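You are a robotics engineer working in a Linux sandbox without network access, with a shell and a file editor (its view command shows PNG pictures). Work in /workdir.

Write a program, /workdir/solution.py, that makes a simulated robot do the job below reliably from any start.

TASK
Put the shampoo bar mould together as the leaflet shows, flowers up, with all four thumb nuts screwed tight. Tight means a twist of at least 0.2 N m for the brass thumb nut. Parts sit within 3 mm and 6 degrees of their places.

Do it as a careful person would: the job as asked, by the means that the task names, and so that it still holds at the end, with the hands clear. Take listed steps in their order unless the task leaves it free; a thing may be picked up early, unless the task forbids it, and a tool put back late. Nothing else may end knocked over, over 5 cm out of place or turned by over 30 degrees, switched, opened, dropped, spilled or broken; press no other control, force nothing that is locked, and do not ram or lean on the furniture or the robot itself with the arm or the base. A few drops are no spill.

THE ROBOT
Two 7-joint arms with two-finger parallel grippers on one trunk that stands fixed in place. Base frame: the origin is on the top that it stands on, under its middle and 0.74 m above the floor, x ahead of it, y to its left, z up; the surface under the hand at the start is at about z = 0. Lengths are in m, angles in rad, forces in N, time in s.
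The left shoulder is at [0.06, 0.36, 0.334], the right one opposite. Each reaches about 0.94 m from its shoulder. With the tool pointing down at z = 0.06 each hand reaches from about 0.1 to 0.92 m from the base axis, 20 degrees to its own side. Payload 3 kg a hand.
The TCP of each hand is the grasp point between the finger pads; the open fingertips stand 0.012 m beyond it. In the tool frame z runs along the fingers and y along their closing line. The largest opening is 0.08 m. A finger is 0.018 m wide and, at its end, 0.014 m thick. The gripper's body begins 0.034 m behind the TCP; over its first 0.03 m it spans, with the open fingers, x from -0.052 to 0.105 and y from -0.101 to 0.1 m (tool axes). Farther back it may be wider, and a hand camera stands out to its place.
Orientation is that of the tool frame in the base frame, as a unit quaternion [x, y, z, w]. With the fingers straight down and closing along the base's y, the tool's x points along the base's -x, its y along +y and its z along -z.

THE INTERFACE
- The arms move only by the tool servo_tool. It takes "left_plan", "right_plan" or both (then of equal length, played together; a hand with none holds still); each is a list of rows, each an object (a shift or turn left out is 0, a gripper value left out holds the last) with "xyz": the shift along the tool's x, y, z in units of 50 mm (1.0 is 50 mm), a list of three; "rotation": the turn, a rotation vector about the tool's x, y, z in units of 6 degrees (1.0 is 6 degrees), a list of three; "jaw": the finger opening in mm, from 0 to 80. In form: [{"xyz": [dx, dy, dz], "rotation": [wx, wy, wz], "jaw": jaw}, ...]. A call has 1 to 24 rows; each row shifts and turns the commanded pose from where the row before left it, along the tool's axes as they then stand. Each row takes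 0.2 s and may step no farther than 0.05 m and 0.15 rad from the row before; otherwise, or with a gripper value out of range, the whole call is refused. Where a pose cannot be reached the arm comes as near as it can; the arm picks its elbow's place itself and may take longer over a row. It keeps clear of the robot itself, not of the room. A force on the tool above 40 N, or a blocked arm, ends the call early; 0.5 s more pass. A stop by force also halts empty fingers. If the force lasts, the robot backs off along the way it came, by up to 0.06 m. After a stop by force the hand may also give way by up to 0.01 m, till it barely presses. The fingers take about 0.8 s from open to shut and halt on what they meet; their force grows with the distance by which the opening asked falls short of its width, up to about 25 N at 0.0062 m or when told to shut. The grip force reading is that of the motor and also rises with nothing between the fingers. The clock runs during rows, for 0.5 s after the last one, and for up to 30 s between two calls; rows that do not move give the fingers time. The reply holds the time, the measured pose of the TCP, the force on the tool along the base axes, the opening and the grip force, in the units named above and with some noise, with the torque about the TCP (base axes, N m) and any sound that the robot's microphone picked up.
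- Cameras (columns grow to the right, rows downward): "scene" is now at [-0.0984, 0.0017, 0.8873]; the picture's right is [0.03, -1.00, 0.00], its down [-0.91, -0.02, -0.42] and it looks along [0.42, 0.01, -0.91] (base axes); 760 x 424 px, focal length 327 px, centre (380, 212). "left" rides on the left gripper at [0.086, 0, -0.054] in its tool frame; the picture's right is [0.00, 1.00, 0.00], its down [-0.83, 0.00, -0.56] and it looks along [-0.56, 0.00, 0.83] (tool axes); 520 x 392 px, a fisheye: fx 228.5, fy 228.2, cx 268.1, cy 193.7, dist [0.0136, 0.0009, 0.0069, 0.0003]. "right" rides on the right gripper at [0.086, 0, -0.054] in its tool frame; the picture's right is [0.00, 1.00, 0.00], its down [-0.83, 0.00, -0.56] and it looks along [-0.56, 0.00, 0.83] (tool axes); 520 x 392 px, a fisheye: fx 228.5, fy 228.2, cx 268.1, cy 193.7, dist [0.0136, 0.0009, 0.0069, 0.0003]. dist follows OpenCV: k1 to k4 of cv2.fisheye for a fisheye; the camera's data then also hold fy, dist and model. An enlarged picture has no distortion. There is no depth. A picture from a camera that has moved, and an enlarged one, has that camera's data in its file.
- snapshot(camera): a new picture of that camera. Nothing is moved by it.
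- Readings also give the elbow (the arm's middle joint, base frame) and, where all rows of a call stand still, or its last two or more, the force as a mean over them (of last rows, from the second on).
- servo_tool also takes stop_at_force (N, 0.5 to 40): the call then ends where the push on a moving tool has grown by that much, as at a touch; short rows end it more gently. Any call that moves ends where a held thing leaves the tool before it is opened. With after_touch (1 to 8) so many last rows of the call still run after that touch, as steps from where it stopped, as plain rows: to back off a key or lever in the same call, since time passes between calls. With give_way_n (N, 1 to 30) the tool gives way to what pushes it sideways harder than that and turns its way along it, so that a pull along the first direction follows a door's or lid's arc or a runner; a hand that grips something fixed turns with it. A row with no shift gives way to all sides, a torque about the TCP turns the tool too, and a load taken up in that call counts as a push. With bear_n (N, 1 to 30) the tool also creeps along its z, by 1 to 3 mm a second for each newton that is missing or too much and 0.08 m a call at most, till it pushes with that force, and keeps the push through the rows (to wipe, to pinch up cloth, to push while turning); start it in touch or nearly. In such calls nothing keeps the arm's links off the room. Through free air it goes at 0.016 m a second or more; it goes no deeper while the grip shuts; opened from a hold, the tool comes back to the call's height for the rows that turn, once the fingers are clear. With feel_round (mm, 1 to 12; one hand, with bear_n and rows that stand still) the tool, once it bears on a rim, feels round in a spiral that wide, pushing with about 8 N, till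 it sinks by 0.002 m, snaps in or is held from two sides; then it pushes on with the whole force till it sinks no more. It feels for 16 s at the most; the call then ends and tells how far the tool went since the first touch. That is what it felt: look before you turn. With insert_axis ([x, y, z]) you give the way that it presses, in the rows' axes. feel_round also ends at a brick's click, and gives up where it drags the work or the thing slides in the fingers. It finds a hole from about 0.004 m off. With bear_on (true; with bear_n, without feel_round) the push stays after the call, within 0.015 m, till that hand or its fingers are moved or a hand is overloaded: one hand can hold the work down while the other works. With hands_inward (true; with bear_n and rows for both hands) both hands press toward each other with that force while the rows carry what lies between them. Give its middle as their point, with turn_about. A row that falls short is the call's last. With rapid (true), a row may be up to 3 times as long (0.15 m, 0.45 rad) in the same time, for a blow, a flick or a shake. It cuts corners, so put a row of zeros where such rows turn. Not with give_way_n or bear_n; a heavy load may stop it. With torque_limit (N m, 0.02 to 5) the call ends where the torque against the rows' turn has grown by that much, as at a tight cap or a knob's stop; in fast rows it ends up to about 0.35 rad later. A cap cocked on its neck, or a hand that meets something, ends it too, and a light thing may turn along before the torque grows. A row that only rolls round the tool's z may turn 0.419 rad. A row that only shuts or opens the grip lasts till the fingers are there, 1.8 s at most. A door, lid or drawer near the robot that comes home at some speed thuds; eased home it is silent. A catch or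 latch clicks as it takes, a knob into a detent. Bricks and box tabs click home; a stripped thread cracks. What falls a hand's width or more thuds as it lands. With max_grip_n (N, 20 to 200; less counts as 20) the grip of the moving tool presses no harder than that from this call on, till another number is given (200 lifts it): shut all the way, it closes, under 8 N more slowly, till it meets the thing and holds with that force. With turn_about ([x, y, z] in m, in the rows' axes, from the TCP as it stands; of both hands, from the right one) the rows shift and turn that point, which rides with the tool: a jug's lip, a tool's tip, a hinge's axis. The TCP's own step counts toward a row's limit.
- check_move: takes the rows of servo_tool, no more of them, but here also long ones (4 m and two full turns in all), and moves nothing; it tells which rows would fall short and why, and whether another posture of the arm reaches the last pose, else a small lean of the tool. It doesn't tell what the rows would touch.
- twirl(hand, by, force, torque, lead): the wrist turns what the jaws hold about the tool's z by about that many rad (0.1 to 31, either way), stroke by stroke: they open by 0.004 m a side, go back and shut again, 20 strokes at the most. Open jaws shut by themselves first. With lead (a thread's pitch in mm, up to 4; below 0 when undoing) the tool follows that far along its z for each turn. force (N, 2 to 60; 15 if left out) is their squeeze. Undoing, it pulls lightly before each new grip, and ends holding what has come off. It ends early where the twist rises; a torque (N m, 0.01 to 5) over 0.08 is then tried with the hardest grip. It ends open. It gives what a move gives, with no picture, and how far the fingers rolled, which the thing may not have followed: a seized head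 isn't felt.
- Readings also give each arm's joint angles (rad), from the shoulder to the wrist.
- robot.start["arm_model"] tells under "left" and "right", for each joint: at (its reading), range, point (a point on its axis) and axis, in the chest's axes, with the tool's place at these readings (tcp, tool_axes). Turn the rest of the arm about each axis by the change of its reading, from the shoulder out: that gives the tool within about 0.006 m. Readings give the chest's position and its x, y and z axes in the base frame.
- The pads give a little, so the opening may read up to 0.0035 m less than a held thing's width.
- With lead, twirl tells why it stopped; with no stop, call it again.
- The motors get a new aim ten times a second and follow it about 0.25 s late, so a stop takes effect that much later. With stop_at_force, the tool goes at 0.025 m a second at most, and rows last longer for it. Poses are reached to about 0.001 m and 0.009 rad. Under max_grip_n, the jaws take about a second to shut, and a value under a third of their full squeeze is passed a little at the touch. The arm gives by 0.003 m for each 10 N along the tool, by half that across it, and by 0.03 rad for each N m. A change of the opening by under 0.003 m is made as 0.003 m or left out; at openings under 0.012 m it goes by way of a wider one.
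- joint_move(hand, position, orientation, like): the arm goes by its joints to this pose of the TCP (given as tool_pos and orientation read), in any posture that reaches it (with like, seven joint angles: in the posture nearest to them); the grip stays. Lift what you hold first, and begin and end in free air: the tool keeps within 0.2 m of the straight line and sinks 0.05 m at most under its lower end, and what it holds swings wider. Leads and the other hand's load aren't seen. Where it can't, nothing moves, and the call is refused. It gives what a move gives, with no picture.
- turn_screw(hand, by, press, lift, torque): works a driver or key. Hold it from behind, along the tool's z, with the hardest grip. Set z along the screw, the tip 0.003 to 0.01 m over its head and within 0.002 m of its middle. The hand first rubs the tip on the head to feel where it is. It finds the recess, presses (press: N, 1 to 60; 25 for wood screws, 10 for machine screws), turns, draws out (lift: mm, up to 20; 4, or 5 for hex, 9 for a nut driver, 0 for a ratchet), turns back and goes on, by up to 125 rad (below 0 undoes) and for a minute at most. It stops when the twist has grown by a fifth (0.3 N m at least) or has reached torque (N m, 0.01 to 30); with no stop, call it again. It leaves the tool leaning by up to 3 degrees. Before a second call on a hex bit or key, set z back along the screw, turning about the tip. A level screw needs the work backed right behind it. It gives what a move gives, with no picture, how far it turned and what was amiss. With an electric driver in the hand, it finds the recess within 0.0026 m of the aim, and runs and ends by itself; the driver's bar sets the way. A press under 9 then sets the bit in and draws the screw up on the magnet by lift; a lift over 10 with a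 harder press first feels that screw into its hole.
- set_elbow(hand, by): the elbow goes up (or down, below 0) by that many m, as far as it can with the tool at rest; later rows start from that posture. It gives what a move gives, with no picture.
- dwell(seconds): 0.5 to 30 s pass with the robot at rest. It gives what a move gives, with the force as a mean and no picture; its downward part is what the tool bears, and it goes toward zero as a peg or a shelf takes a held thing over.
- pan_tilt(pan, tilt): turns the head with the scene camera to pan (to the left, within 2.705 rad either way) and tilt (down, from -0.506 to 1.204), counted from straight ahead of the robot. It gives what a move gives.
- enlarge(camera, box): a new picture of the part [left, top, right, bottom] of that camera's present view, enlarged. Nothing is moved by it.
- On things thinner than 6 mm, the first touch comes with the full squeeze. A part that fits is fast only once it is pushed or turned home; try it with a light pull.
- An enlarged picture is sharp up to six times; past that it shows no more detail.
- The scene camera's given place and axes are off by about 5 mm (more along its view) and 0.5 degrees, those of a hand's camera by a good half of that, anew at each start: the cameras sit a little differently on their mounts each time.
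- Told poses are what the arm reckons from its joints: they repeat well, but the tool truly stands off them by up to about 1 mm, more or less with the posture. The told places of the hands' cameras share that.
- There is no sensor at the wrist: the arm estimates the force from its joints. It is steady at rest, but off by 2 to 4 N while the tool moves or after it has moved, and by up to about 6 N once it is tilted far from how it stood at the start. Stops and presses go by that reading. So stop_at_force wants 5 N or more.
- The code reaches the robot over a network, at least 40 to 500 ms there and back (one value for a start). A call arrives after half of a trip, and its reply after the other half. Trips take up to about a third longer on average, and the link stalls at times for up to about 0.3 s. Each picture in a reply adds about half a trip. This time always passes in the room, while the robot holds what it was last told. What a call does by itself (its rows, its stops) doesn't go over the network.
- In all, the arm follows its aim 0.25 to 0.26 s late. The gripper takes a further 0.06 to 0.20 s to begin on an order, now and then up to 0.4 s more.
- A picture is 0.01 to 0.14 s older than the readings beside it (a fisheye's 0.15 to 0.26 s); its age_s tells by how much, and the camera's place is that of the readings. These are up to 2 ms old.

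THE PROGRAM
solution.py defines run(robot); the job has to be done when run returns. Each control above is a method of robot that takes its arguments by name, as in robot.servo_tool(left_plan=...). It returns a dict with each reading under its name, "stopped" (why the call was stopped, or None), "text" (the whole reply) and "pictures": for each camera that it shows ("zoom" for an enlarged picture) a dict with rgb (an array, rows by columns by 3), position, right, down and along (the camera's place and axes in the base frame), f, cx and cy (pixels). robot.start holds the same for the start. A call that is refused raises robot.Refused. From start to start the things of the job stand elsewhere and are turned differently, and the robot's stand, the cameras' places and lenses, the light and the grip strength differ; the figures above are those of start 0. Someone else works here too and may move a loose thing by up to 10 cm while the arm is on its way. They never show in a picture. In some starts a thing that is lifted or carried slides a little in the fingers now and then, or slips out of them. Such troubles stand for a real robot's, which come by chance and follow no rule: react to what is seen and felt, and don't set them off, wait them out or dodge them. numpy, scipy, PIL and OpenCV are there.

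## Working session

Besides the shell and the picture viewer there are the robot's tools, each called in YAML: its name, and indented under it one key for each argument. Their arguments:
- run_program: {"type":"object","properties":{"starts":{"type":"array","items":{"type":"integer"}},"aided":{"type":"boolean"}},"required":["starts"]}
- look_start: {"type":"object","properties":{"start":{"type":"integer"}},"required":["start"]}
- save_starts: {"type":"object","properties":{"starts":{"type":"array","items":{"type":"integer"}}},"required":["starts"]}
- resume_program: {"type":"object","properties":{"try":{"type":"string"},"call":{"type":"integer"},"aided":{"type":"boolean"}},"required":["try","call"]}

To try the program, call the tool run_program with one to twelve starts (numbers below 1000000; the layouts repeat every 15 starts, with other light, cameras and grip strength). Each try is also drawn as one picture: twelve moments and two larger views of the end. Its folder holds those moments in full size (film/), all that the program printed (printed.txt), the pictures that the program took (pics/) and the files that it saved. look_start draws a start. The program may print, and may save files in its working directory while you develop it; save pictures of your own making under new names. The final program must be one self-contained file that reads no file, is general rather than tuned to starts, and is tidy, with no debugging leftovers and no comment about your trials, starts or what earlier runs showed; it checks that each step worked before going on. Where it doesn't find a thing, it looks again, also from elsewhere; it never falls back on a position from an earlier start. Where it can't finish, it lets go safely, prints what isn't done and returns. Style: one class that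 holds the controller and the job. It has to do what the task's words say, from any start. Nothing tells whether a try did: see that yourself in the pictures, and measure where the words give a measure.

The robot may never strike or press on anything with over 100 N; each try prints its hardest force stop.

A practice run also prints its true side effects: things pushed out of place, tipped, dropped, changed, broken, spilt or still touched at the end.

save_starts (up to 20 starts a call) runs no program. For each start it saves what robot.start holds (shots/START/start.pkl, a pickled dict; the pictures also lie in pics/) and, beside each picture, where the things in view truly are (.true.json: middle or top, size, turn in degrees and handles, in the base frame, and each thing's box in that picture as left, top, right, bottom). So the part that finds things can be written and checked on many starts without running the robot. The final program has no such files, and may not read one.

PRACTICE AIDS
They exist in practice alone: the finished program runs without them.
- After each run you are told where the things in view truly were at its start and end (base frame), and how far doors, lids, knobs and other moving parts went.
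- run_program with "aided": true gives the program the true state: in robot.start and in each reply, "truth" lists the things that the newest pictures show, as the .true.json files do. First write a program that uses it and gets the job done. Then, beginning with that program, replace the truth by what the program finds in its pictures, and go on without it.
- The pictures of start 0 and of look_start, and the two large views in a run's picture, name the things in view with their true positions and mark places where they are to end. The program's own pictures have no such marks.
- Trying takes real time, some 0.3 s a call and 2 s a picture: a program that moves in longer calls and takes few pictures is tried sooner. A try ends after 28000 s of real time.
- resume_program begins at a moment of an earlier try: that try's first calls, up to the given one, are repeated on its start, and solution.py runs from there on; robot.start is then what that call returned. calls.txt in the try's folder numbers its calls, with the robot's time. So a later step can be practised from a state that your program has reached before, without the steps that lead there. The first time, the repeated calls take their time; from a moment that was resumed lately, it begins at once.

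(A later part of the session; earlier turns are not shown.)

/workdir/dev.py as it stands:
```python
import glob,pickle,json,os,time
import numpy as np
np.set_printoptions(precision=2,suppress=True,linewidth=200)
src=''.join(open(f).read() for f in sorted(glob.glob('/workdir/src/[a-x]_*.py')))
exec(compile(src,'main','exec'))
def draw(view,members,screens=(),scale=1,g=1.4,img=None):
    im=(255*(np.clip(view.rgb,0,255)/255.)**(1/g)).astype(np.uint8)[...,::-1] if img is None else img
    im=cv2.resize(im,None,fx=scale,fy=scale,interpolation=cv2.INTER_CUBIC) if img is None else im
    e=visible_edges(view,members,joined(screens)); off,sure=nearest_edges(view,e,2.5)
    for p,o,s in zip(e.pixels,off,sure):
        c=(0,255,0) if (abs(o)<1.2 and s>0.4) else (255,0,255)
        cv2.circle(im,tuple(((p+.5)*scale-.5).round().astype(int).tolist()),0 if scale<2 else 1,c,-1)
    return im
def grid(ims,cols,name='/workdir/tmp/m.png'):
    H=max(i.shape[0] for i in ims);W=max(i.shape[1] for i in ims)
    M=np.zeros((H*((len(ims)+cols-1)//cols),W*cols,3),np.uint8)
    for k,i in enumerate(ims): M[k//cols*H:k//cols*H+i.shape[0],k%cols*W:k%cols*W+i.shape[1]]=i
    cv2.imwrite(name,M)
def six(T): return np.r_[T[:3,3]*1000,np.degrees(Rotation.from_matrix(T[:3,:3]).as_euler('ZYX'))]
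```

```bash
cd /workdir && cat src/c_edges.py src/e_arm.py
```

```text
# ---------------------------------------------------------------- measuring with edges

COLOUR_AXES = np.array([[0.45, 0.9, 0.55], [0.75, -0.9, 0.55], [0.35, 0.0, -1.1]], np.float32)
STEP = 0.5


def make_lens(picture):
    return Record(pose=camera_pose(picture), dist=picture.get("dist"),
                  size=np.array(picture["rgb"].shape[1::-1]),
                  focal=np.array([picture["f"], picture.get("fy", picture["f"])]),
                  centre=np.array([picture["cx"], picture["cy"]]) - 0.5)


def make_view(picture):
    """A picture with its camera, prepared for finding edges."""
    smooth = cv2.GaussianBlur(np.asarray(picture["rgb"], np.float32), (0, 0), 0.8)
    mixed = smooth @ COLOUR_AXES
    lit = cv2.blur(smooth.max(2), (9, 9)) > 8
    grain = np.median(np.linalg.norm(np.diff(mixed, axis=1), axis=2)[lit[:, 1:]])
    usable = cv2.erode(lit.astype(np.uint8), np.ones((9, 9)), borderValue=0) > 0
    return changed(make_lens(picture), rgb=smooth, mixed=mixed, grain=max(grain, 0.5),
                   usable=usable, screens=joined([]))


def project(view, points):
    """Pixel coordinates of points in the base frame; far outside for those behind the camera."""
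    local = (points - view.pose[:3, 3]) @ view.pose[:3, :3]
    if view.dist is None:
        scale = 1 / np.maximum(local[..., 2], 1e-4)
    else:
        radius = np.hypot(local[..., 0], local[..., 1]) + 1e-9
        angle = np.arctan2(radius, local[..., 2])
        scale = angle * np.polyval([*view.dist[::-1], 1], angle ** 2) / radius
    return local[..., :2] * scale[..., None] * view.focal + view.centre


def in_sight(view, pixels):
    column, row = np.moveaxis(np.clip(pixels, 0, view.size - 1).round().astype(int), -1, 0)
    return view.usable[row, column]


def read(image, pixels):
    """The image's values at an array of pixel coordinates with at least one row."""
    pixels = pixels.astype(np.float32)
    return cv2.remap(image, pixels[..., 0], pixels[..., 1], cv2.INTER_LINEAR,
                     borderMode=cv2.BORDER_REPLICATE)


def visible_edges(view, members, screens):
    """Where the view should show clean edges of the members, a list of (shape, pose)."""
    eye = view.pose[:3, 3]
    found = []
    for index, (form, pose) in enumerate(members):
        vectors = form.edges[:, :18].reshape(-1, 6, 3) @ pose[:3, :3].T
        radius = form.edges[:, 18:]
        points = vectors[:, 0] + pose[:3, 3]
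        points += radius * unit(np.cross(vectors[:, 1], eye - points))
        facing = np.einsum("nfi,ni->nf", vectors[:, 2:4], eye - points) > 0
        pixels = project(view, points)
        keep = (facing.any(1) | (radius[:, 0] != 0)) & in_sight(view, pixels)
        points, vectors, facing, pixels = points[keep], vectors[keep], facing[keep], pixels[keep]
        slope = np.stack([project(view, points + 1e-5 * axis) - pixels for axis in np.eye(3)], 2)
        along = np.einsum("nui,ni->nu", slope, vectors[:, 1]) / 1e-5
        normal = unit(along[:, ::-1] * [1, -1])
        pull = np.einsum("nu,nui->ni", normal, slope) / 1e-5
        widths = np.abs(np.einsum("nfi,ni->nf", vectors[:, 4:6], pull))
        blurred = (facing & (widths > 0.5) & (widths < 2.5)).any(1)
        others = [placed(other.boxes, at, 0.8 * MM)
                  for number, (other, at) in enumerate(members) if number != index]
        cover = joined([placed(form.boxes, pose, -0.25 * MM), screens, view.screens] + others)
        keep = ~blurred & ~hidden(points, eye, cover)
        weight = np.minimum(1, np.linalg.norm(along, axis=1) * SPACING * MM / 3)
        found.append(np.column_stack([points, pixels, normal, pull, weight,
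                                      np.full(len(points), index), ~facing.all(1)])[keep])
    found = np.vstack(found)
    return Record(points=found[:, :3], pixels=found[:, 3:5], normal=found[:, 5:7],
                  pull=found[:, 7:10], weight=found[:, 10], member=found[:, 11],
                  outline=found[:, 12] > 0)


def contrast(view, edges, reach):
    """How much of an edge the picture shows at each step across each sample, in units of grain."""
    offsets = np.arange(-reach - STEP, reach + 1.5 * STEP, STEP)
    if not len(edges.pixels):
        return np.zeros((0, len(offsets) - 2))
    track = edges.pixels[:, None] + offsets[:, None] * edges.normal[:, None]
    along = 1.5 * edges.normal[:, None, ::-1] * [1, -1]
    before, middle, after = (read(view.mixed, track + side * along) for side in (-1, 0, 1))
    mean = (before + middle + after) / 3
    across = np.linalg.norm(mean[:, 2:] - mean[:, :-2], axis=2) / (2 * STEP)
    lengthwise = np.linalg.norm(after - before, axis=2)[:, 1:-1] / 3
    return np.maximum(across - 0.7 * lengthwise, 0) / view.grain * in_sight(view, track[:, 1:-1])


def certainty(strength):
    return strength ** 2 / (strength ** 2 + 3.0 ** 2)


def nearest_edges(view, edges, reach):
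    """For each sample, the offset of the likeliest edge in pixels and how sure that edge is."""
    profile = contrast(view, edges, reach)
    offsets = np.arange(-reach, reach + STEP / 2, STEP)[1:-1]
    before, middle, after = profile[:, :-2], profile[:, 1:-1], profile[:, 2:]
    peaks = np.where((middle > before) & (middle >= after), middle, 0)
    best = (np.sqrt(peaks) * np.exp(-(offsets / reach) ** 2)).argmax(1)
    before, middle, after, peak = (values[np.arange(len(best)), best]
                                   for values in (before, middle, after, peaks))
    fine = np.clip((after - before) / (2 * (2 * middle - before - after) + 1e-9), -0.5, 0.5)
    return offsets[best] + STEP * fine, certainty(peak)


def leverage(edges, axes, about):
    """Pixels that each sample moves across its edge for each component of a twist."""
    return np.hstack([edges.pull @ axes, np.cross(edges.points - about, edges.pull) @ axes])


def best_twist(profile, rates, weight, doubt):
    """The twist within the doubt that lays the samples on the most edges, by random search."""
    generator = np.random.default_rng(0)
    rows, middle = np.arange(len(profile)), profile.shape[1] // 2
    padded = np.pad(certainty(profile), ((0, 0), (1, 1))).astype(np.float32)
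    seeds, width = np.zeros((1, 6)), 1.0
    for blur in (5.0, 3.0, 2.0, 1.0):
        table = cv2.GaussianBlur(padded, (0, 1), blur)
        tries = seeds[generator.integers(len(seeds), size=1200)]
        tries = np.vstack([seeds, tries + generator.normal(size=tries.shape) * doubt * width])
        columns = np.clip((tries @ rates.T / STEP).round().astype(int) + middle + 1,
                          0, padded.shape[1] - 1)
        score = table[rows, columns] @ weight * (1 - 0.006 * ((tries / doubt) ** 2).sum(1))
        seeds, width = tries[np.argsort(-score)[:12]], width * 0.35
    return seeds[0]


def spread(across, up, tilt, turn):
    """How far a pose may be off, from mm and degrees."""
    return np.array([across * MM, across * MM, up * MM, tilt * DEG, tilt * DEG, turn * DEG])


def fit(views, members, pose, doubt, screens=(), axes=np.eye(3), rough=True):
    """Fit the pose of a rigid group of members, each a (shape, pose in the group), to the views.

    The doubt says how far the pose may be off, along and about the axes.
    """
    doubt, screens = np.array(doubt, float), joined(screens)
    middle = apply(members[0][1], members[0][0].middle)
    drift = np.zeros(6)

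    def edges_in(view):
        return visible_edges(view, [(form, pose @ at) for form, at in members], screens)

    for scale in (1.0, 0.4) if rough else ():
        seen = [edges_in(view) for view in views]
        rates = np.vstack([leverage(edges, axes, apply(pose, middle)) for edges in seen])
        if len(rates) < 8:
            break
        reach = int(np.clip(2 * scale * np.linalg.norm(rates * doubt, axis=1).max(), 4, 70))
        profile = np.vstack([contrast(view, edges, reach) for view, edges in zip(views, seen)])
        weight = np.concatenate([edges.weight for edges in seen])
        thin = slice(None, None, len(rates) // 500 + 1)
        twist = best_twist(profile[thin], rates[thin], weight[thin], doubt * scale)
        pose, drift = nudged(pose, twist, axes, apply(pose, middle)), drift + twist
    for reach in (4, 3, 2.5, 2.5):
        seen = [edges_in(view) for view in views]
        rates = np.vstack([leverage(edges, axes, apply(pose, middle)) for edges in seen])
        offset, sure = np.hstack([nearest_edges(view, edges, reach)
                                  for view, edges in zip(views, seen)])
        weight = np.concatenate([edges.weight for edges in seen])
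        twist = robust_step(rates, offset, weight * sure, reach / 4, drift, doubt)
        pose, drift = nudged(pose, twist, axes, apply(pose, middle)), drift + twist
    agree = sure * (np.abs(offset - rates @ twist) < 1.2)
    share = weight[:, None] * rates ** 2
    return Record(pose=pose, amount=weight.sum(), support=agree @ weight / (weight.sum() + 1e-9),
                  by_axis=agree @ share / (share.sum(0) + 1e-9))


def robust_step(rates, offset, weight, tolerance, drift, doubt):
    """The step that best explains the offsets, with outliers damped and the doubt as a prior."""
    step = np.zeros(len(doubt))
    for _ in range(5):
        trust = weight / (1 + ((offset - rates @ step) / tolerance) ** 2)
        knowledge = rates.T @ (rates * trust[:, None]) + np.diag(doubt ** -2.0)
        step = np.linalg.solve(knowledge, rates.T @ (trust * offset) - drift / doubt ** 2)
    return step


def fit_mount(views, members, pose):
    """The correction of a hand camera's told pose that makes its views of one thing agree."""
    doubt = np.array([4 * MM] * 3 + [0.5 * DEG] * 3
                      + [20 * MM, 20 * MM, 0.05 * MM, 0.05 * DEG, 0.05 * DEG, 5 * DEG])
    fits = [fit([view], members, pose, spread(5, 3, 0.3, 1.5)) for view in views]
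    seen = [visible_edges(view, [(form, found.pose @ at) for form, at in members], joined([]))
            for view, found in zip(views, fits)]
    matches = [nearest_edges(view, edges, 2.5) for view, edges in zip(views, seen)]
    weight = np.concatenate([edges.weight * sure for edges, (_, sure) in zip(seen, matches)])
    mount, drift = np.eye(4), np.zeros(12)
    for tolerance in (20, 3, 1, 0.7):
        rates, misses = [], []
        for view, found, edges, (offset, _) in zip(views, fits, seen, matches):
            camera = changed(view, pose=view.pose @ mount)
            now = Record(pull=edges.pull, points=apply(pose @ inverse(found.pose), edges.points))
            misses.append(offset + ((edges.pixels - project(camera, now.points)) * edges.normal).sum(1))
            rates.append(np.hstack([-leverage(now, camera.pose[:3, :3], camera.pose[:3, 3]),
                                    leverage(now, np.eye(3), pose[:3, 3])]))
        rates, misses = np.vstack(rates), np.concatenate(misses)
        step = robust_step(rates, misses, weight, tolerance, drift, doubt)
        mount = mount @ nudged(np.eye(4), step[:6], np.eye(3), np.zeros(3))
        pose, drift = nudged(pose, step[6:], np.eye(3), pose[:3, 3]), drift + step
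    agree = np.abs(misses - rates @ step) < 1.2
    return Record(mount=mount, pose=pose, agreement=agree @ weight / (weight.sum() + 1e-9),
                  support=min(found.support for found in fits))


# ---------------------------------------------------------------- the arms

HANDS = ("left", "right")
DOWNWARD = np.diag([-1.0, 1.0, -1.0, 1.0])
FINGERTIP = 12 * MM
WIDE_OPEN = 80 * MM
REST = np.array([0.9, 0, -1.0, 1.25, 0, 1.89, 0])
JOINT_MARGIN = np.array([0.1, 0.1, 1.8, 0.02, 1.6, 0.1, 0.15])
HEAD_POST = blocks([(-27, 27, -27, 27, 0, 450), (-48, 48, -48, 48, 0, 20)])
PEDESTAL = blocks([(-150, 70, -92, 92, 0, 25), (-110, 55, -58, 58, 25, 145),
                   (-48, 48, -48, 48, 145, 300)])
PALM = blocks([(-20, 20, -92, 92, -110, -34), (-19, 19, -102, 102, -115, -42),
               (-53, -30, -17, 17, -86, -47), (76, 113, -17, 17, -85, -47),
               (30, 90, -8, 8, -100, -68), (-25, 25, -92, 92, -155, -115),
               (-42, 42, -42, 42, -280, -95)])


def other(hand):
    return HANDS[1 - HANDS.index(hand)]


@functools.cache
def fingers(opening):
    """The two fingers in the tool frame."""
    inner = opening / 2 / MM
    return blocks([(-wide, wide, side * inner, side * (inner + thick), low, high)
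                   for wide, thick, low, high in ((9, 14, -4, 12), (10, 19, -12, -4),
                                                  (10.5, 27, -34, -12)) for side in (-1, 1)])


def jaw_row(opening):
    return {"jaw": float(min(opening, WIDE_OPEN) / MM)}


def roll_rows(count, angle):
    return [{"rotation": [0, 0, angle / (6 * DEG)]} for _ in range(count)]


def pose_of(axes, position):
    pose = frame(position)
    pose[:3, :3] = Rotation.from_matrix(np.array(axes).T).as_matrix()
    return pose


def camera_pose(picture):
    return pose_of([picture["right"], picture["down"], picture["along"]], picture["position"])


def make_arm(start, hand):
    """An arm's joints and its camera's told mount, from what the robot says at the start."""
    model, chest = start["arm_model"][hand], pose_of(start["chest axes"], start["chest position"])
    tool = chest @ pose_of(model["tool_axes"], model["tcp"])
    points, limits = apply(chest, model["point"]), np.array(model["range"]).T
    side, lens = np.sign(points[1, 1]), make_lens(start["pictures"][hand])
    told = shifted(tool, np.array(start[hand + "_tool_pos"]) - tool[:3, 3])
    return Record(side=side, zero=np.array(model["at"]), points=points, tool=tool,
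                  axes=unit(np.array(model["axis"]) @ chest[:3, :3].T),
                  low=limits[0] + JOINT_MARGIN, high=limits[1] - JOINT_MARGIN,
                  pedestal=placed(PEDESTAL, frame(points[1] * [1, 1, 0])),
                  lookout=frame(points[1] + [0.36, side * 0.01, 0.03], -side * 100 * DEG) @ DOWNWARD,
                  aim=told, lens=lens, camera=inverse(told) @ lens.pose, mount=np.eye(4))


def forward(arm, angles):
    """The tool's pose and each joint's point and axis at these joint angles."""
    turns = Rotation.from_rotvec(arm.axes * (angles - arm.zero)[:, None]).as_matrix()
    turn, shift, points, axes = np.eye(3), np.zeros(3), [], []
    for point, axis, step in zip(arm.points, arm.axes, turns):
        points.append(turn @ point + shift)
        axes.append(turn @ axis)
        turn = turn @ step
        shift = points[-1] - turn @ point
    pose = np.eye(4)
    pose[:3, :3], pose[:3, 3] = turn, shift
    return pose @ arm.tool, np.array(points), np.array(axes)


def posture(arm, tool):
    """Joint angles that reach the pose with the elbow up, or None."""
    wrist = apply(tool, [0, 0, -0.2]) - arm.points[1]
    bearing = np.arctan2(wrist[1], wrist[0])
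    middle = (arm.low[6] + arm.high[6]) / 2
    roll = middle + wrap(arm.side * (heading(tool @ DOWNWARD) - bearing) - middle)
    angles = np.array([-arm.side * bearing, 0.3, 0, 2.2, 0, 0.65, roll])
    for _ in range(16):
        pose, points, axes = forward(arm, angles)
        miss = np.r_[tool[:3, 3] - pose[:3, 3], 0.3 * turn_between(pose, tool)]
        if np.linalg.norm(miss) < 2e-4:
            bent = angles[3] > 0.7
            return angles if bent and np.all((angles > arm.low) & (angles < arm.high)) else None
        rates = np.vstack([np.cross(axes, pose[:3, 3] - points).T, 0.3 * axes.T])
        step = rates.T @ np.linalg.solve(rates @ rates.T + 1e-4 * np.eye(6), miss)
        angles = angles + step * min(1, 0.5 / np.abs(step).max())
    return None


def limbs(arm, angles):
    """Boxes for the shoulder, the upper arm, the elbow, the forearm and the wrist."""
    _, points, axes = forward(arm, angles)
    boxes = []
    for first, last, hinge, reach, wide in ((1, 3, 1, 0, 0.115), (1, 3, 1, 1, 0.05),
                                            (3, 5, 3, 0, 0.11), (3, 5, 5, 1, 0.05),
                                            (5, 6, 5, 1, 0.045)):
        span = points[last] - points[first]
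        thin = unit(np.cross(span, axes[hinge]))
        sides = np.column_stack([unit(span), np.cross(thin, unit(span)), thin])
        boxes.append(np.r_[points[first] + reach * span / 2,
                           reach * np.linalg.norm(span) / 2 + 0.045, wide, 0.045, sides.ravel()])
    return np.array(boxes)


def parked_boxes(arm, margin):
    """An arm at rest, with a margin round its limbs. Its shoulder is turned out of the way."""
    return joined([arm.pedestal, placed(limbs(arm, REST), np.eye(4), margin)])


@functools.cache
def grips(kind):
    """Ways to hold a part from above, the plainest first. A grip's pose is the tool's in the part."""
    length, width, height = SHAPES[kind].size / MM
    levels = [2.5, 5.0, 7.5] if height < 20 else [height - 18, height - 12, height - 8]
    rolls = (0, -6, 6, -9, 9) if width < 6 else (0, -9, 9) if 15 < width < 30 else (0,)
    if kind == "thumb nut":
        offsets, turns, pitches = (0,), range(0, 360, 15), (0, -15, 15, -25, 25, -35, 35, -45, 45)
    else:
        spans = (0, 14, 27, 42, length / 2 - 24, length / 2 - 8, length / 2)
        offsets = sorted({side * span for span in spans for side in (-1, 1)})
        turns, pitches = (0, 180), (0, -12, 12, -24, 24)
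    found = []
    for offset, level, turn, pitch, roll in itertools.product(offsets, levels, turns, pitches, rolls):
        tip = np.array([offset, 0, level + 9 * abs(np.sin(pitch * DEG))]) * MM
        pose = frame(tip, turn * DEG, pitch * DEG) @ DOWNWARD @ frame([0, 0, -FINGERTIP])
        found.append(Record(pose=pose, roll=roll * DEG, offset=offset * MM, pitch=pitch * DEG,
                            cost=abs(offset) / 20 + 1.5 * levels.index(level) + abs(pitch) / 6 + abs(roll) / 4))
    return sorted(found, key=lambda grip: grip.cost)
```

```bash
cd /workdir && cat src/d_search.py src/y_log.py tmp/x3.py
```

```text
# ---------------------------------------------------------------- finding things by colour
# A colour is log(red / green), log(blue / green) and log(green), each less that of the mat.

CELL = 2 * MM
BENCH = np.stack(np.meshgrid(np.arange(-0.02, 0.64, CELL), np.arange(-0.56, 0.66, CELL),
                             indexing="ij"), -1)
COLOURS = {
    "mat": ((0.0, 0.0, -0.05), (0.025, 0.04, 0.4)),
    "table": ((0.18, -0.14, 0.3), (0.03, 0.05, 0.4)),
    "light wood": ((0.37, -0.35, 0.0), (0.05, 0.08, 0.4)),
    "dark wood": ((0.39, -0.18, -0.75), (0.07, 0.09, 0.35)),
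    "pink": ((0.58, 0.19, 0.0), (0.12, 0.08, 0.4)),
    "pale": ((0.105, 0.025, 0.35), (0.04, 0.045, 0.4)),
    "cloth": ((-0.5, 0.05, -0.3), (0.12, 0.06, 0.5)),
    "brass": ((0.39, -1.25, -0.3), (0.1, 0.3, 0.5)),
}
PAINT = {"base": "light wood", "flower plate": "pink", "short wall": "dark wood",
         "long wall": "light wood", "thumb nut": "brass", "clamp bar": "pale",
         "long divider": "pale", "short divider": "pale"}
KINDS = list(PAINT)[1:]


def colours_at(views, points):
    """The colour that one camera's views show at a grid of points; NaN where none shows it."""
    total, count = np.zeros(points.shape, np.float32), np.zeros(points.shape[:2] + (1,), np.float32)
    for view in views:
        pixels = project(view, points)
        shown = np.all((pixels > 0) & (pixels < view.size - 1), axis=-1) & in_sight(view, pixels)
        total += read(view.rgb, pixels) * shown[..., None]
        count += shown[..., None]
    red, green, blue = np.moveaxis(np.log(total / np.where(count > 0, count, np.nan) + 4), -1, 0)
    return np.stack([red - green, blue - green, green], -1)


def level(height):
    return np.dstack([BENCH, np.full(BENCH.shape[:2], height)])


def mat_colour(views):
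    """The mat's colour in these views: that of the greenest of the large surfaces."""
    colours = colours_at(views, level(MAT * MM)[::3, ::3]).reshape(-1, 3)
    colours = colours[np.isfinite(colours[:, 0])]
    seeds = colours[::len(colours) // 400 + 1]
    alike = np.all(np.abs(seeds[:, None, :2] - colours[:, :2]) < (0.025, 0.05), axis=2)
    counts = alike.sum(1)
    large = counts > 0.15 * counts.max()
    greenest = large & (seeds[:, 0] < seeds[large, 0].min() + 0.04)
    return np.median(colours[alike[np.argmax(counts * greenest)]], axis=0)


def materials(colours):
    """For each name in COLOURS, how likely each of the colours is to show it."""
    likely = {name: np.exp(-0.5 * (((np.nan_to_num(colours, nan=9) - mean) / width) ** 2).sum(-1))
              for name, (mean, width) in COLOURS.items()}
    total = sum(likely.values()) + 0.002
    return {name: (value / total).astype(np.float32) for name, value in likely.items()}


def make_sight(views):
    """One camera's views of the bench, with maps of the materials at any height."""
    mat = mat_colour(views)

    def at(points):
        return materials(colours_at(views, points) - mat)

    return Record(views=views, at=at, chart=functools.cache(lambda height: at(level(height))))


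def find_patch(sight, material, height):
    """A box of this height round all that shows a material, its x pointing ahead, or None."""
    area = cv2.morphologyEx((sight.chart(MAT * MM)[material] > 0.5).astype(np.uint8), cv2.MORPH_OPEN,
                            np.ones((9, 9)))
    count, labels, stats, _ = cv2.connectedComponentsWithStats(area)
    if count < 2:
        return None
    sizes = stats[:, cv2.CC_STAT_AREA] * (np.arange(count) > 0)
    points = BENCH[(sizes > 0.1 * sizes.max())[labels]]
    yaw = wrap(cv2.minAreaRect((points / MM).astype(np.float32))[2], 90) * DEG
    local = points @ frame(yaw=yaw)[:2, :2]
    low, high = local.min(0), local.max(0)
    pose, half = frame(yaw=yaw) @ frame([*(low + high) / 2, 0]), (high - low) / 2
    limits = np.r_[np.outer(half, [-1, 1]).ravel() / MM, 0, height]
    return Record(pose=pose, boxes=placed(blocks(limits), pose))


def matches(chart, size, count):
    """The level poses where a rectangle of this size covers the chart best and stands out of it."""
    half, border = np.array(size[:2]) / 2, 6 * MM
    reach = int((np.linalg.norm(half) + 2 * border) / CELL)
    offsets = np.stack(np.mgrid[-reach:reach + 1, -reach:reach + 1], -1) * CELL
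    padded = np.pad(chart, reach)
    yaws = np.arange(0, np.pi, 3 * DEG if half[0] > 20 * MM else np.pi)
    best, best_yaw = np.full(chart.shape, -1.0), np.zeros(chart.shape)
    for yaw in yaws:
        outside = (np.abs(offsets @ frame(yaw=yaw)[:2, :2]) - half).max(-1)
        inside = np.clip(0.5 - outside / CELL, 0, 1)
        ring = (outside > CELL) & (outside < CELL + border)
        kernel = (inside / inside.sum() - 0.7 * ring / ring.sum()).astype(np.float32)
        score = cv2.matchTemplate(padded, kernel, cv2.TM_CCORR)
        best, best_yaw = np.maximum(score, best), np.where(score > best, yaw, best_yaw)
    poses = []
    while len(poses) < count and best.max() > 0.2:
        cell = np.unravel_index(best.argmax(), best.shape)
        poses.append(frame([*BENCH[cell], 0], best_yaw[cell]))
        local = np.abs((BENCH - BENCH[cell]) @ poses[-1][:2, :2])
        best[np.all(local < np.maximum(half, 9 * MM), axis=-1)] = -1
    return poses


def resting_poses(form, pose, mat):
    """How a thing may rest at this place: on the mat, on the table or tipped over the mat's edge."""
    centre = apply(pose, form.middle)
    local = apply(inverse(mat.pose), centre)[:2]
    side = np.argmax(np.abs(local) - mat.half)
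    beyond, outward = abs(local[side]) - mat.half[side], np.sign(local[side]) * mat.pose[:3, side]
    flat = frame(centre * [1, 1, 0], heading(pose))
    extent = (corners(placed(form.boxes, flat)) @ outward).max() - centre @ outward
    margin, poses = 6 * MM, []
    if beyond < margin:
        poses.append(shifted(flat, MAT * MM * UP))
    if beyond > extent - margin:
        poses.append(flat)
    if -margin < beyond < extent + margin:
        tilt = np.arcsin(min(MAT * MM / (extent + np.clip(beyond, MM, extent)), 0.65))
        tipped = nudged(flat, np.r_[0, 0, 0, tilt * np.cross(UP, outward)], np.eye(3),
                        apply(flat, form.middle))
        poses.append(shifted(tipped, -corners(placed(form.boxes, tipped))[..., 2].min() * UP))
    return poses


def tilt_of(pose):
    return np.arccos(min(pose[2, 2], 1))


def sureness(found):
    """How well a picture bears out a fit, as a whole and in the least sure of its level ways."""
    return (found.support + found.by_axis[[0, 1, 5]].min()) / 2 * min(found.amount / 25, 1)


def fit_resting(views, form, pose, mat, across, screens):
    """The best fit of a thing that lies about near this pose."""
    members, fits = [(form, np.eye(4))], []
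    for start in resting_poses(form, pose, mat):
        tipped = tilt_of(start) > 0.1 * DEG
        doubt = spread(across, 1 if tipped else 0.4, tilt_of(start) / DEG / 6 + 0.4, across / 2)
        fits.append(fit(views, members, start, doubt, screens, frame(yaw=heading(pose))[:3, :3]))
    best = max(fits, key=sureness)
    if best.support > 0.45 and best.by_axis[0] < 0.55:
        doubt = spread(0.3, 0.2, 0.1, 0.1) + [2.5 * across * MM, 0, 0, 0, 0, 0]
        fits.append(fit(views, members, best.pose, doubt, screens, best.pose[:3, :3]))
    return max(fits, key=sureness)


def paint_share(sight, kind, pose):
    """The share of a thing's top that shows its colour at this pose."""
    shares = np.stack(np.mgrid[-0.4:0.4:9j, -0.3:0.3:3j, 1:1:1j], -1)[:, :, 0]
    return sight.at(apply(pose, shares * SHAPES[kind].size))[PAINT[kind]].mean()


def likely_places(sight, kind, count, alike):
    """Level poses where a thing's colour is seen and isn't that of the boxes that look alike."""
    size, eye = SHAPES[kind].size, sight.views[0].pose[:3, 3]
    height = round(MAT * MM + size[2] * (0.7 if "divider" in kind else 0.95), 3)
    foot = sight.chart(MAT * MM)
    chart = np.minimum(sight.chart(height)[PAINT[kind]], 1 - foot["mat"] - foot["table"])
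    shown = chart > 0.1
    chart[shown] *= ~hidden(eye + (level(height)[shown] - eye) * eye[2] / (eye[2] - height), eye, alike)
    return matches(chart, size, count)


def find_room(sight):
    """The mat, the surfaces that things lie on and what else the hands have to keep clear of."""
    patch, cloth = find_patch(sight, "mat", MAT), find_patch(sight, "cloth", 50)
    pad, sheet = SHAPES["mat"], SHAPES["leaflet"]
    mat = patch and fit(sight.views, [(pad, np.eye(4))], patch.pose, spread(6, 0.1, 0.05, 0.5))
    if not mat or mat.support < 0.25:
        raise RuntimeError("the mat isn't seen")
    mat.half = pad.size[:2] / 2
    behind = mat.pose @ frame([mat.half[0] + 6 * MM, 0, 0], 90 * DEG, 0, 30 * DEG)
    leaflet = placed(sheet.boxes, fit(sight.views, [(sheet, np.eye(4))], behind,
                                      spread(8, 0.1, 0.2, 1)).pose, MM)
    end = mat.half[1] / MM
    fences = blocks([(-800, 800, end + 175, end + 400, 0, 130),
                     (-800, 800, -end - 245, -end - 400, 0, 1000)])
    table = blocks([(-500, 1000, -1000, 1000, -50, 0)])
    return Record(mat=mat, bench=joined([placed(pad.boxes, mat.pose), table]), leaflet=leaflet,
                  fixtures=joined([leaflet, placed(fences, mat.pose)] + ([cloth.boxes] if cloth else [])))




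# ================================================================ development only
import pickle, traceback, time as _time, sys, base64, zlib
np.set_printoptions(precision=1, suppress=True, linewidth=220)
LOG = open("log.txt", "w")
def log(*a):
    print(*a, file=LOG, flush=True)
def six(T): return np.r_[T[:3, 3] * 1000, np.degrees(Rotation.from_matrix(T[:3, :3]).as_euler("ZYX"))]
NAMES = {"mould base": "base", "brass thumb nut": "thumb nut"}
COUNT = Record(calls=0, views=0, fits=[], truth=None)
CAP = 1e9
MAX_MISHAPS = 9
QUIET = {"fit_mount"}
_make_view, _fit = make_view, fit
def make_view(picture):
    view = _make_view(picture)
    view.number = COUNT.views = COUNT.views + 1
    pickle.dump({**{k: v for k, v in picture.items() if k != "rgb"}, "jpg": cv2.imencode(".png", np.asarray(picture["rgb"]))[1], "truth": COUNT.truth}, open("v%03d.pkl" % view.number, "wb"))
    return view
def kind_of(form): return next((k for k, v in SHAPES.items() if v is form), "?")
def truths(kind): return [x for x in COUNT.truth or () if NAMES.get(x["name"], x["name"]) == kind]
def versus(kind, pose):
    c, th = apply(pose, SHAPES[kind].middle + (0.0352 * UP if kind == "base" else 0)), truths(kind)
    if not th: return ""
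    x = min(th, key=lambda x: np.linalg.norm(c - x["centre"]))
    return "truth-est %s yaw %.1f tilt %s" % ((x["centre"] - c) * 1000, wrap(x["yaw"] - heading(pose) / DEG, 180), x["tilt"])
def fit(views, members, pose, doubt, screens=(), axes=np.eye(3), rough=True):
    r = _fit(views, members, pose, doubt, screens, axes, rough)
    callers = [sys._getframe(k).f_code.co_name for k in (1, 2, 3)]
    if set(callers) & QUIET: return r
    kind = kind_of(members[0][0])
    COUNT.fits.append(dict(views=[(v.number, v.pose, v.screens) for v in views], members=[(kind_of(f), a) for f, a in members], pose=pose, doubt=doubt, screens=list(screens), axes=axes, rough=rough, result=r.pose))
    d = np.r_[axes.T @ (r.pose[:3, 3] - pose[:3, 3]) * 1000, np.degrees(axes.T @ turn_between(pose, r.pose))]
    who = next((c for c in callers if c not in ("fit_resting", "<genexpr>", "<listcomp>", "near")), "")
    log("    fit#%d v%s %s %s %s d %s sup %.2f sure %.2f n %.0f" % (len(COUNT.fits) - 1, ",".join(str(v.number) for v in views), who, kind, six(r.pose), d, r.support, sureness(r), r.amount), versus(kind, r.pose))
    return r
class Quit(Exception): pass
STATE = "arms body head_error working held room base holders loose fitted refused".split()

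class Logged(MouldAssembler):
    mishaps = 0
    def call(self, control, **a):
        if self.reading["time"] > CAP: raise Quit("time cap")
        try:
            r = super().call(control, **a)
        except RuntimeError as e:
            COUNT.calls += 1
            log("  REFUSED", e, a if control == "joint_move" else ""); raise
        COUNT.calls += 1
        if r.get("truth") is not None and r.get("pictures"): COUNT.truth = r["truth"]
        h = a.get("hand") or next((h for h in HANDS if h + "_plan" in a), None)
        if h:
            extra = {k: v for k, v in a.items() if k not in ("hand", "position", "orientation", "like") and "plan" not in k}
            if "like" in a and np.abs(self.angles(h) - a["like"]).max() > 0.1: extra["unlike"] = (self.angles(h) - a["like"]).round(2).tolist()
            t = r["text"]
            log("  %d %.1fs %s %s %s w %.1f F %s T %s %s %s" % (COUNT.calls, r["time"], control[:5], h[0], six(self.tool(h) @ DOWNWARD), self.opening(h) * 1000, np.array(r[h + "_contact_force"]), np.round(r[h + "_wrist_torque"], 2).tolist(), extra or "", "STOP " + r["stopped"][:110] if r["stopped"] else ""))
            odd = [l for l in t.split("\n") if l and not l.startswith(("left_", "right_", "time", "chest", "head", "truth", "right joints", "left joints", "hardest", "stops so", "stopped in"))]
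            if odd: log("      |", " / ".join(odd)[:600])
        return r
    def take(self, plan):
        log("TAKE", plan.part.kind, six(plan.part.pose), plan.hand, "grip", six(plan.grip.pose @ DOWNWARD), "roll %.0f cost %.1f open %.0f/%.0f drop %.1f" % (plan.grip.roll / DEG, plan.cost, plan.pick.opening / MM, plan.put.opening / MM, plan.put.height / MM), "goal", six(plan.goal))
        return super().take(plan)
    def survey(self):
        super().survey()
        log("SURVEY missing", [k for k in KINDS if self.missing(k)])
        for p in self.loose: log("     ", p.kind, six(p.pose), versus(p.kind, p.pose))
    def measure_seated(self, hand, seat, doubt):
        pose = super().measure_seated(hand, seat, doubt)
        log("    proud %.1f" % (self.proud(seat, pose) / MM))
        return pose
    def persist(self, step):
        name = getattr(step, "func", step).__name__
        kind = step.args[0].kind if hasattr(step, "args") else ""
        def logged():
            try:
                step()
            except RuntimeError as e:
                log("MISHAP", e, [(x["centre"], x["yaw"], x["tilt"]) for x in truths(kind)]); print("mishap at call", COUNT.calls, name, kind, ":", e)
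                self.mishaps += 1
                if self.mishaps > MAX_MISHAPS: raise Quit("too many mishaps")
                raise
        t = _time.time()
        try:
            return super().persist(logged)
        finally:
            pickle.dump(COUNT.fits, open("fits.pkl", "wb"))
            pickle.dump({k: getattr(self, k) for k in STATE}, open("state%03d.pkl" % COUNT.calls, "wb"))
            log("DONE", name, kind, "fitted", self.fitted, "call", COUNT.calls, "t %.0f real %.0f s" % (self.reading["time"], _time.time() - t))
    def recover(self):
        try:
            super().recover()
        except RuntimeError as e:
            log("RECOVERY FAILED", e); print("recovery failed at call", COUNT.calls, e); raise
    def calibrate(self, hand):
        super().calibrate(hand)
        log("MOUNT", hand, six(self.arms[hand].mount), six(self.base))

def revive(robot, blob, cls=None):
    job = (cls or Job).__new__(cls or Job)
    job.robot, job.reading = robot, robot.start
    vars(job).update(pickle.loads(zlib.decompress(base64.b64decode(blob))))
    if "left_tool_pos" not in job.reading: job.call("dwell", seconds=0.5)
    for h in HANDS: job.arms[h].aim = job.tool(h)
    return job

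def main(robot):
    job = Job(robot)
    return job, job.work

def run(robot):
    job, work = main(robot)
    try:
        work()
    except Quit as e:
        print("QUIT", e)
    except Exception:
        print(traceback.format_exc()[-900:])
    print("fitted", job.fitted, "calls", COUNT.calls, "views", COUNT.views, "time", job.reading["time"])
    pickle.dump(COUNT.fits, open("fits.pkl", "wb"))
Job = Logged

def main(robot):
    job = revive(robot, BLOB)
    def tell(tag, seat):
        c = apply(job.base @ seat.pose, [0, 0, 0])
        n = min(truths("thumb nut"), key=lambda x: np.linalg.norm(x["centre"] - c))
        b = min(truths("clamp bar"), key=lambda x: np.linalg.norm(x["centre"] - c))
        s = "%s t %.0f nut %s %s %s bar %s %s %s base %s" % (tag, job.reading["time"], n["centre"], n["yaw"], n["foot_top_z"], b["centre"][2], b["tilt"], b["foot_top_z"], truths("base")[0]["yaw"])
        log("##", s)
        return b["foot_top_z"][1]
    def strokes(seat, total):
        sweep = job.straddle(seat); hand = sweep.hand; done = 0
        for count in total:
            rows = ([jaw_row(0), {"xyz": [0, 0, 0.025]}] + roll_rows(count, ROLL_STEP) + [jaw_row(NUT_OPENING), {"xyz": [0, 0, -0.025]}] + roll_rows(count, -ROLL_STEP))
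            job.servo(hand, rows); done += count * ROLL_STEP
            job.centre_on(sweep, seat, 1)
            if tell("rolled %.1f" % done, seat) > 0.0885: break
        return sweep
    def work():
        hand, seat = "right", SEATS[11]
        job.measure_fitting(hand, 2)
        job.fill(seat)
        tell("on", seat)
        sweep = strokes(seat, [10] * 7)
        job.reach(sweep.hand, shifted(job.arms[sweep.hand].aim, HOVER * UP), step=0.025)
        job.fill(SEATS[12])
        tell("on", SEATS[12])
        sweep = strokes(SEATS[12], [10] * 7 + [3] * 6)
        for seat in (SEATS[12], SEATS[11]):
            if seat is SEATS[11]:
                job.reach(sweep.hand, shifted(job.arms[sweep.hand].aim, HOVER * UP), step=0.025)
                sweep = job.straddle(seat)
            hand = sweep.hand
            for k in range(3):
                job.servo(hand, [jaw_row(0)])
                for j in range(2):
                    job.servo(hand, roll_rows(10, 0.1) + [{"xyz": [0, 0, 0]}] * 2)
                    job.look(hand); tell("held", seat)
                job.servo(hand, [jaw_row(NUT_OPENING)] + [{"xyz": [0, 0, 0]}] * 2)
                job.servo(hand, roll_rows(5, -0.4))
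                job.centre_on(sweep, seat, 1); tell("open", seat)
    return job, work
```

```bash
cd /workdir && sed -n 428,452p src/m_job.py; cat plantest.py; ls runs; cat t25.py; cat show.py
```

```text
        if part is not self.held and tilt_of(part.pose) > 8 * DEG:
            return None
        nut = seat.kind == "thumb nut"
        goals = [self.base @ seat.pose @ frame(yaw=turn * DEG)
                 for turn in range(0, 360, 90 if nut else 180)]
        ways = [grip for grip in grips(part.kind)
                if abs(grip.offset) < 45 * MM and not (nut and (grip.pitch or grip.roll))]
        return self.plan(self.picks(part, ways, obstacles), goals, obstacles, seat.drop)

    def free_spots(self, kind, obstacles):
        """Poses on the mat where a part has room, the roomiest first."""
        mat, form = self.room.mat, SHAPES[kind]
        spots = []
        for x, y, turn in itertools.product(np.arange(-0.13, 0.14, 0.04), np.arange(-0.36, 0.37, 0.04),
                                            (0,) if kind == "thumb nut" else (0, 45, 90, 135)):
            pose = frame([x, y, MAT * MM], turn * DEG)
            if np.all(np.abs(corners(placed(form.boxes, pose))[..., :2]) < mat.half - 5 * MM):
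                room = gap(placed(form.boxes, mat.pose @ pose), obstacles, 0.06)
                if room > 0.02:
                    spots.append((0.05 * abs(y) - room, mat.pose @ pose))
        return [pose for _, pose in sorted(spots, key=lambda spot: spot[0])]

    def plan_staging(self, part, seat, obstacles):
        """A move that sets the part down on a free spot, from where it can be fitted."""
        picks = list(itertools.islice(self.picks(part, grips(part.kind), obstacles), 40))
# offline: survey from recorded tiles (runs/014), then plan the whole job
import sys
from show import *
C=pickle.load(open('tmp/colours.pkl','rb'))
NAMES = {"mould base": "base", "brass thumb nut": "thumb nut"}
def six(T): return np.r_[T[:3,3]*1000,np.degrees(Rotation.from_matrix(T[:3,:3]).as_euler('ZYX'))]
st=pickle.load(open('shots/0/start.pkl','rb'))
for n in sys.argv[1:]:
    job=MouldAssembler(Record(start=st)); T=time.time()
    run='runs/014_start'+n
    if not os.path.exists(run): run='runs/014_start106'
    views=[make_view(load(run,k)) for k in range(2,6)]
    for v in views: v.pose=inverse(C[run]['G'])@v.pose
    s=make_sight(views); job.room=find_room(s)
    if run.endswith(n):
        job.find_base(s); job.find_parts(s); truth=C[run]['truth']
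        print(n,'missing',[k for k in KINDS if job.missing(k)],'err',max(min(np.linalg.norm(apply(p.pose,SHAPES[p.kind].middle)-t['centre'])*1000 for t in truth if NAMES.get(t['name'],t['name'])==p.kind) for p in job.loose).round(1),'%.1fs'%(time.time()-T))
    else:
        truth=json.load(open(f'shots/{n}/pics/000_scene.true.json'))['things']
        sh=frame((np.array(next(t['centre'] for t in truth if t['name']=='long divider'))-[0.493,0.11,0])*[1,1,0])
        r=job.room; r.mat.pose=sh@r.mat.pose; r.bench=placed(r.bench,sh); r.fixtures=placed(r.fixtures,sh)
    for t in truth:
        kind=NAMES.get(t['name'],t['name']); pose=frame([*t['centre'][:2],t['foot_top_z'][0]],t['yaw']*DEG*('nut' not in kind))
        if kind=='base': job.base=on_mat(pose)
        elif kind in KINDS:
            if t['tilt']>2: pose=resting_poses(SHAPES[kind],pose,job.room.mat)[-1]
            job.admit(Record(kind=kind,pose=pose))
    job.holders=joined(holder_boxes(p) for p in job.loose if 'divider' in p.kind)
    out=[]; T=time.time(); worst=0
    for seat in SEATS:
        for k in range(3):
            t=time.time()
            try: plan,fits=job.choose(seat)
            except RuntimeError: out.append('NONE '+seat.kind+str([six(p.pose)[:2] for p in job.loose if p.kind==seat.kind])); job.fitted+=1; break
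            finally: worst=max(worst,time.time()-t)
            if fits: job.loose=[p for p in job.loose if p is not plan.part]; job.fitted+=1; tag=''
            else: tag='STAGE%s->%s'%(six(plan.part.pose)[:2].round(),six(plan.goal)[:2].round()); plan.part.pose=plan.goal
            job.working=plan.hand; g=plan.grip
            out.append('%s%s%s%s%s:%.1f'%(tag,plan.hand[0],'o%.0f'%(g.offset/MM) if g.offset else '','p%.0f'%(g.pitch/DEG) if g.pitch else '','r%.0f'%(g.roll/DEG) if g.roll else '',plan.cost))
            if fits: break
        if seat.kind=='thumb nut':
            try: w=job.plan_turning(seat); out.append('T%s%d'%(w.hand[0],w.steps)); job.working=w.hand
            except RuntimeError: out.append('NOTURN')
    print(n,' '.join(out),'%.1fs worst %.1f'%(time.time()-T,worst),flush=True)
002_start1
003_start0
004_start12
005_start12
007_start12
008_start12
009_start12
010_start12
011_start1
012_start1
012_start16
012_start31
013_start0
013_start1
013_start13
013_start16
013_start2
013_start3
013_start5
013_start9
014_start106
014_start107
014_start108
014_start109
014_start111
014_start112
014_start113
014_start114
014_start115
014_start116
014_start117
014_start119
015_start0
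016_start0
from show import *
import sys
def nut(r,under=True,hole=True):
    rims = [rim((0, 0, z), radius, side, 8, 50, face) for radius, side in ((r, 1), (3.3, -1)) for z, face in ((0, -1), (14, 1)) if (under or z) and (hole or side>0)]
    return shape((26, 26, 14), rims, [(-10.5, 10.5, -4, 4, 0, 14), (-4, 4, -10.5, 10.5, 0, 14), (-8, 8, -8, 8, 0, 14)])
cases=[]
for run in ['runs/013_start0','runs/013_start9','runs/013_start13','runs/016_start0']:
    F=pickle.load(open(run+'/fits.pkl','rb')); seen=set()
    for k,f in enumerate(F):
        if f['members'][0][0]=='thumb nut' and not f['axes'][2,2]>0 and f['views'][0][0] not in seen and f['pose'][2,3]>0.1:
            n=f['views'][0][0]; seen.add(n)
            t=min((t for t in load(run,n)['truth'] if 'nut' in t['name']),key=lambda t:np.linalg.norm(t['centre']-f['pose'][:3,3]))
            cases.append((run,getfit(run,k),np.array(t['centre'])))
print(len(cases))
for name,form,dz in [('now',nut(11.4),1.5),('z.3',nut(11.4),0.3),('z4',nut(11.4),4),('11.2 z4',nut(11.2),4),('11.0 z4',nut(11.0),4),('11.2 top z4',nut(11.2,False),4),('11.4 top z4',nut(11.4,False),4),('11.2 z.4',nut(11.2),.4),('11.2 top z.4',nut(11.2,False),.4)]:
    E={}
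    for run,(f,views,mem),c in cases:
        r=fit(views,[(form,np.eye(4))],f['pose'],np.array([3*MM,.4*MM,dz*MM,.4*DEG,min(dz,1.5)*DEG,.4*DEG]),f['screens'],f['axes'])
        E.setdefault(run,[]).append(np.r_[(apply(r.pose,form.middle)-c)@f['axes']*1000,r.support])
    print(name,' | '.join('%s sd %s'%(np.mean(e,0),np.std(e,0)[0].round(1)) for e in E.values()))
# show.py run fitnumbers... : draws fits
from dev import *
import sys
def load(run,n):
    p=pickle.load(open(f'{run}/v{n:03d}.pkl','rb')); p['rgb']=cv2.imdecode(p['jpg'],1); return p
def getfit(run,k):
    f=pickle.load(open(run+'/fits.pkl','rb'))[k]
    views=[]
    for n,pose,sc in f['views']:
        v=make_view(load(run,n)); v.tool=v.pose.copy(); v.pose=pose; v.screens=sc; views.append(v)
    return f,views,[(SHAPES[k],a) for k,a in f['members']]
if __name__=='__main__':
    run=glob.glob('/workdir/runs/%03d_*'%int(sys.argv[1]))[0]; ims=[]
    for a in sys.argv[2:]:
        im=None
        for k in a.split('+'):
            f,views,mem=getfit(run,int(k))
            im=draw(views[0],[(s,f['result']@at) for s,at in mem],f['screens'],scale=float(os.environ.get('S',1.5)),img=im)
        ims.append(im)
    grid(ims,int(os.environ.get('C',2)))
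```

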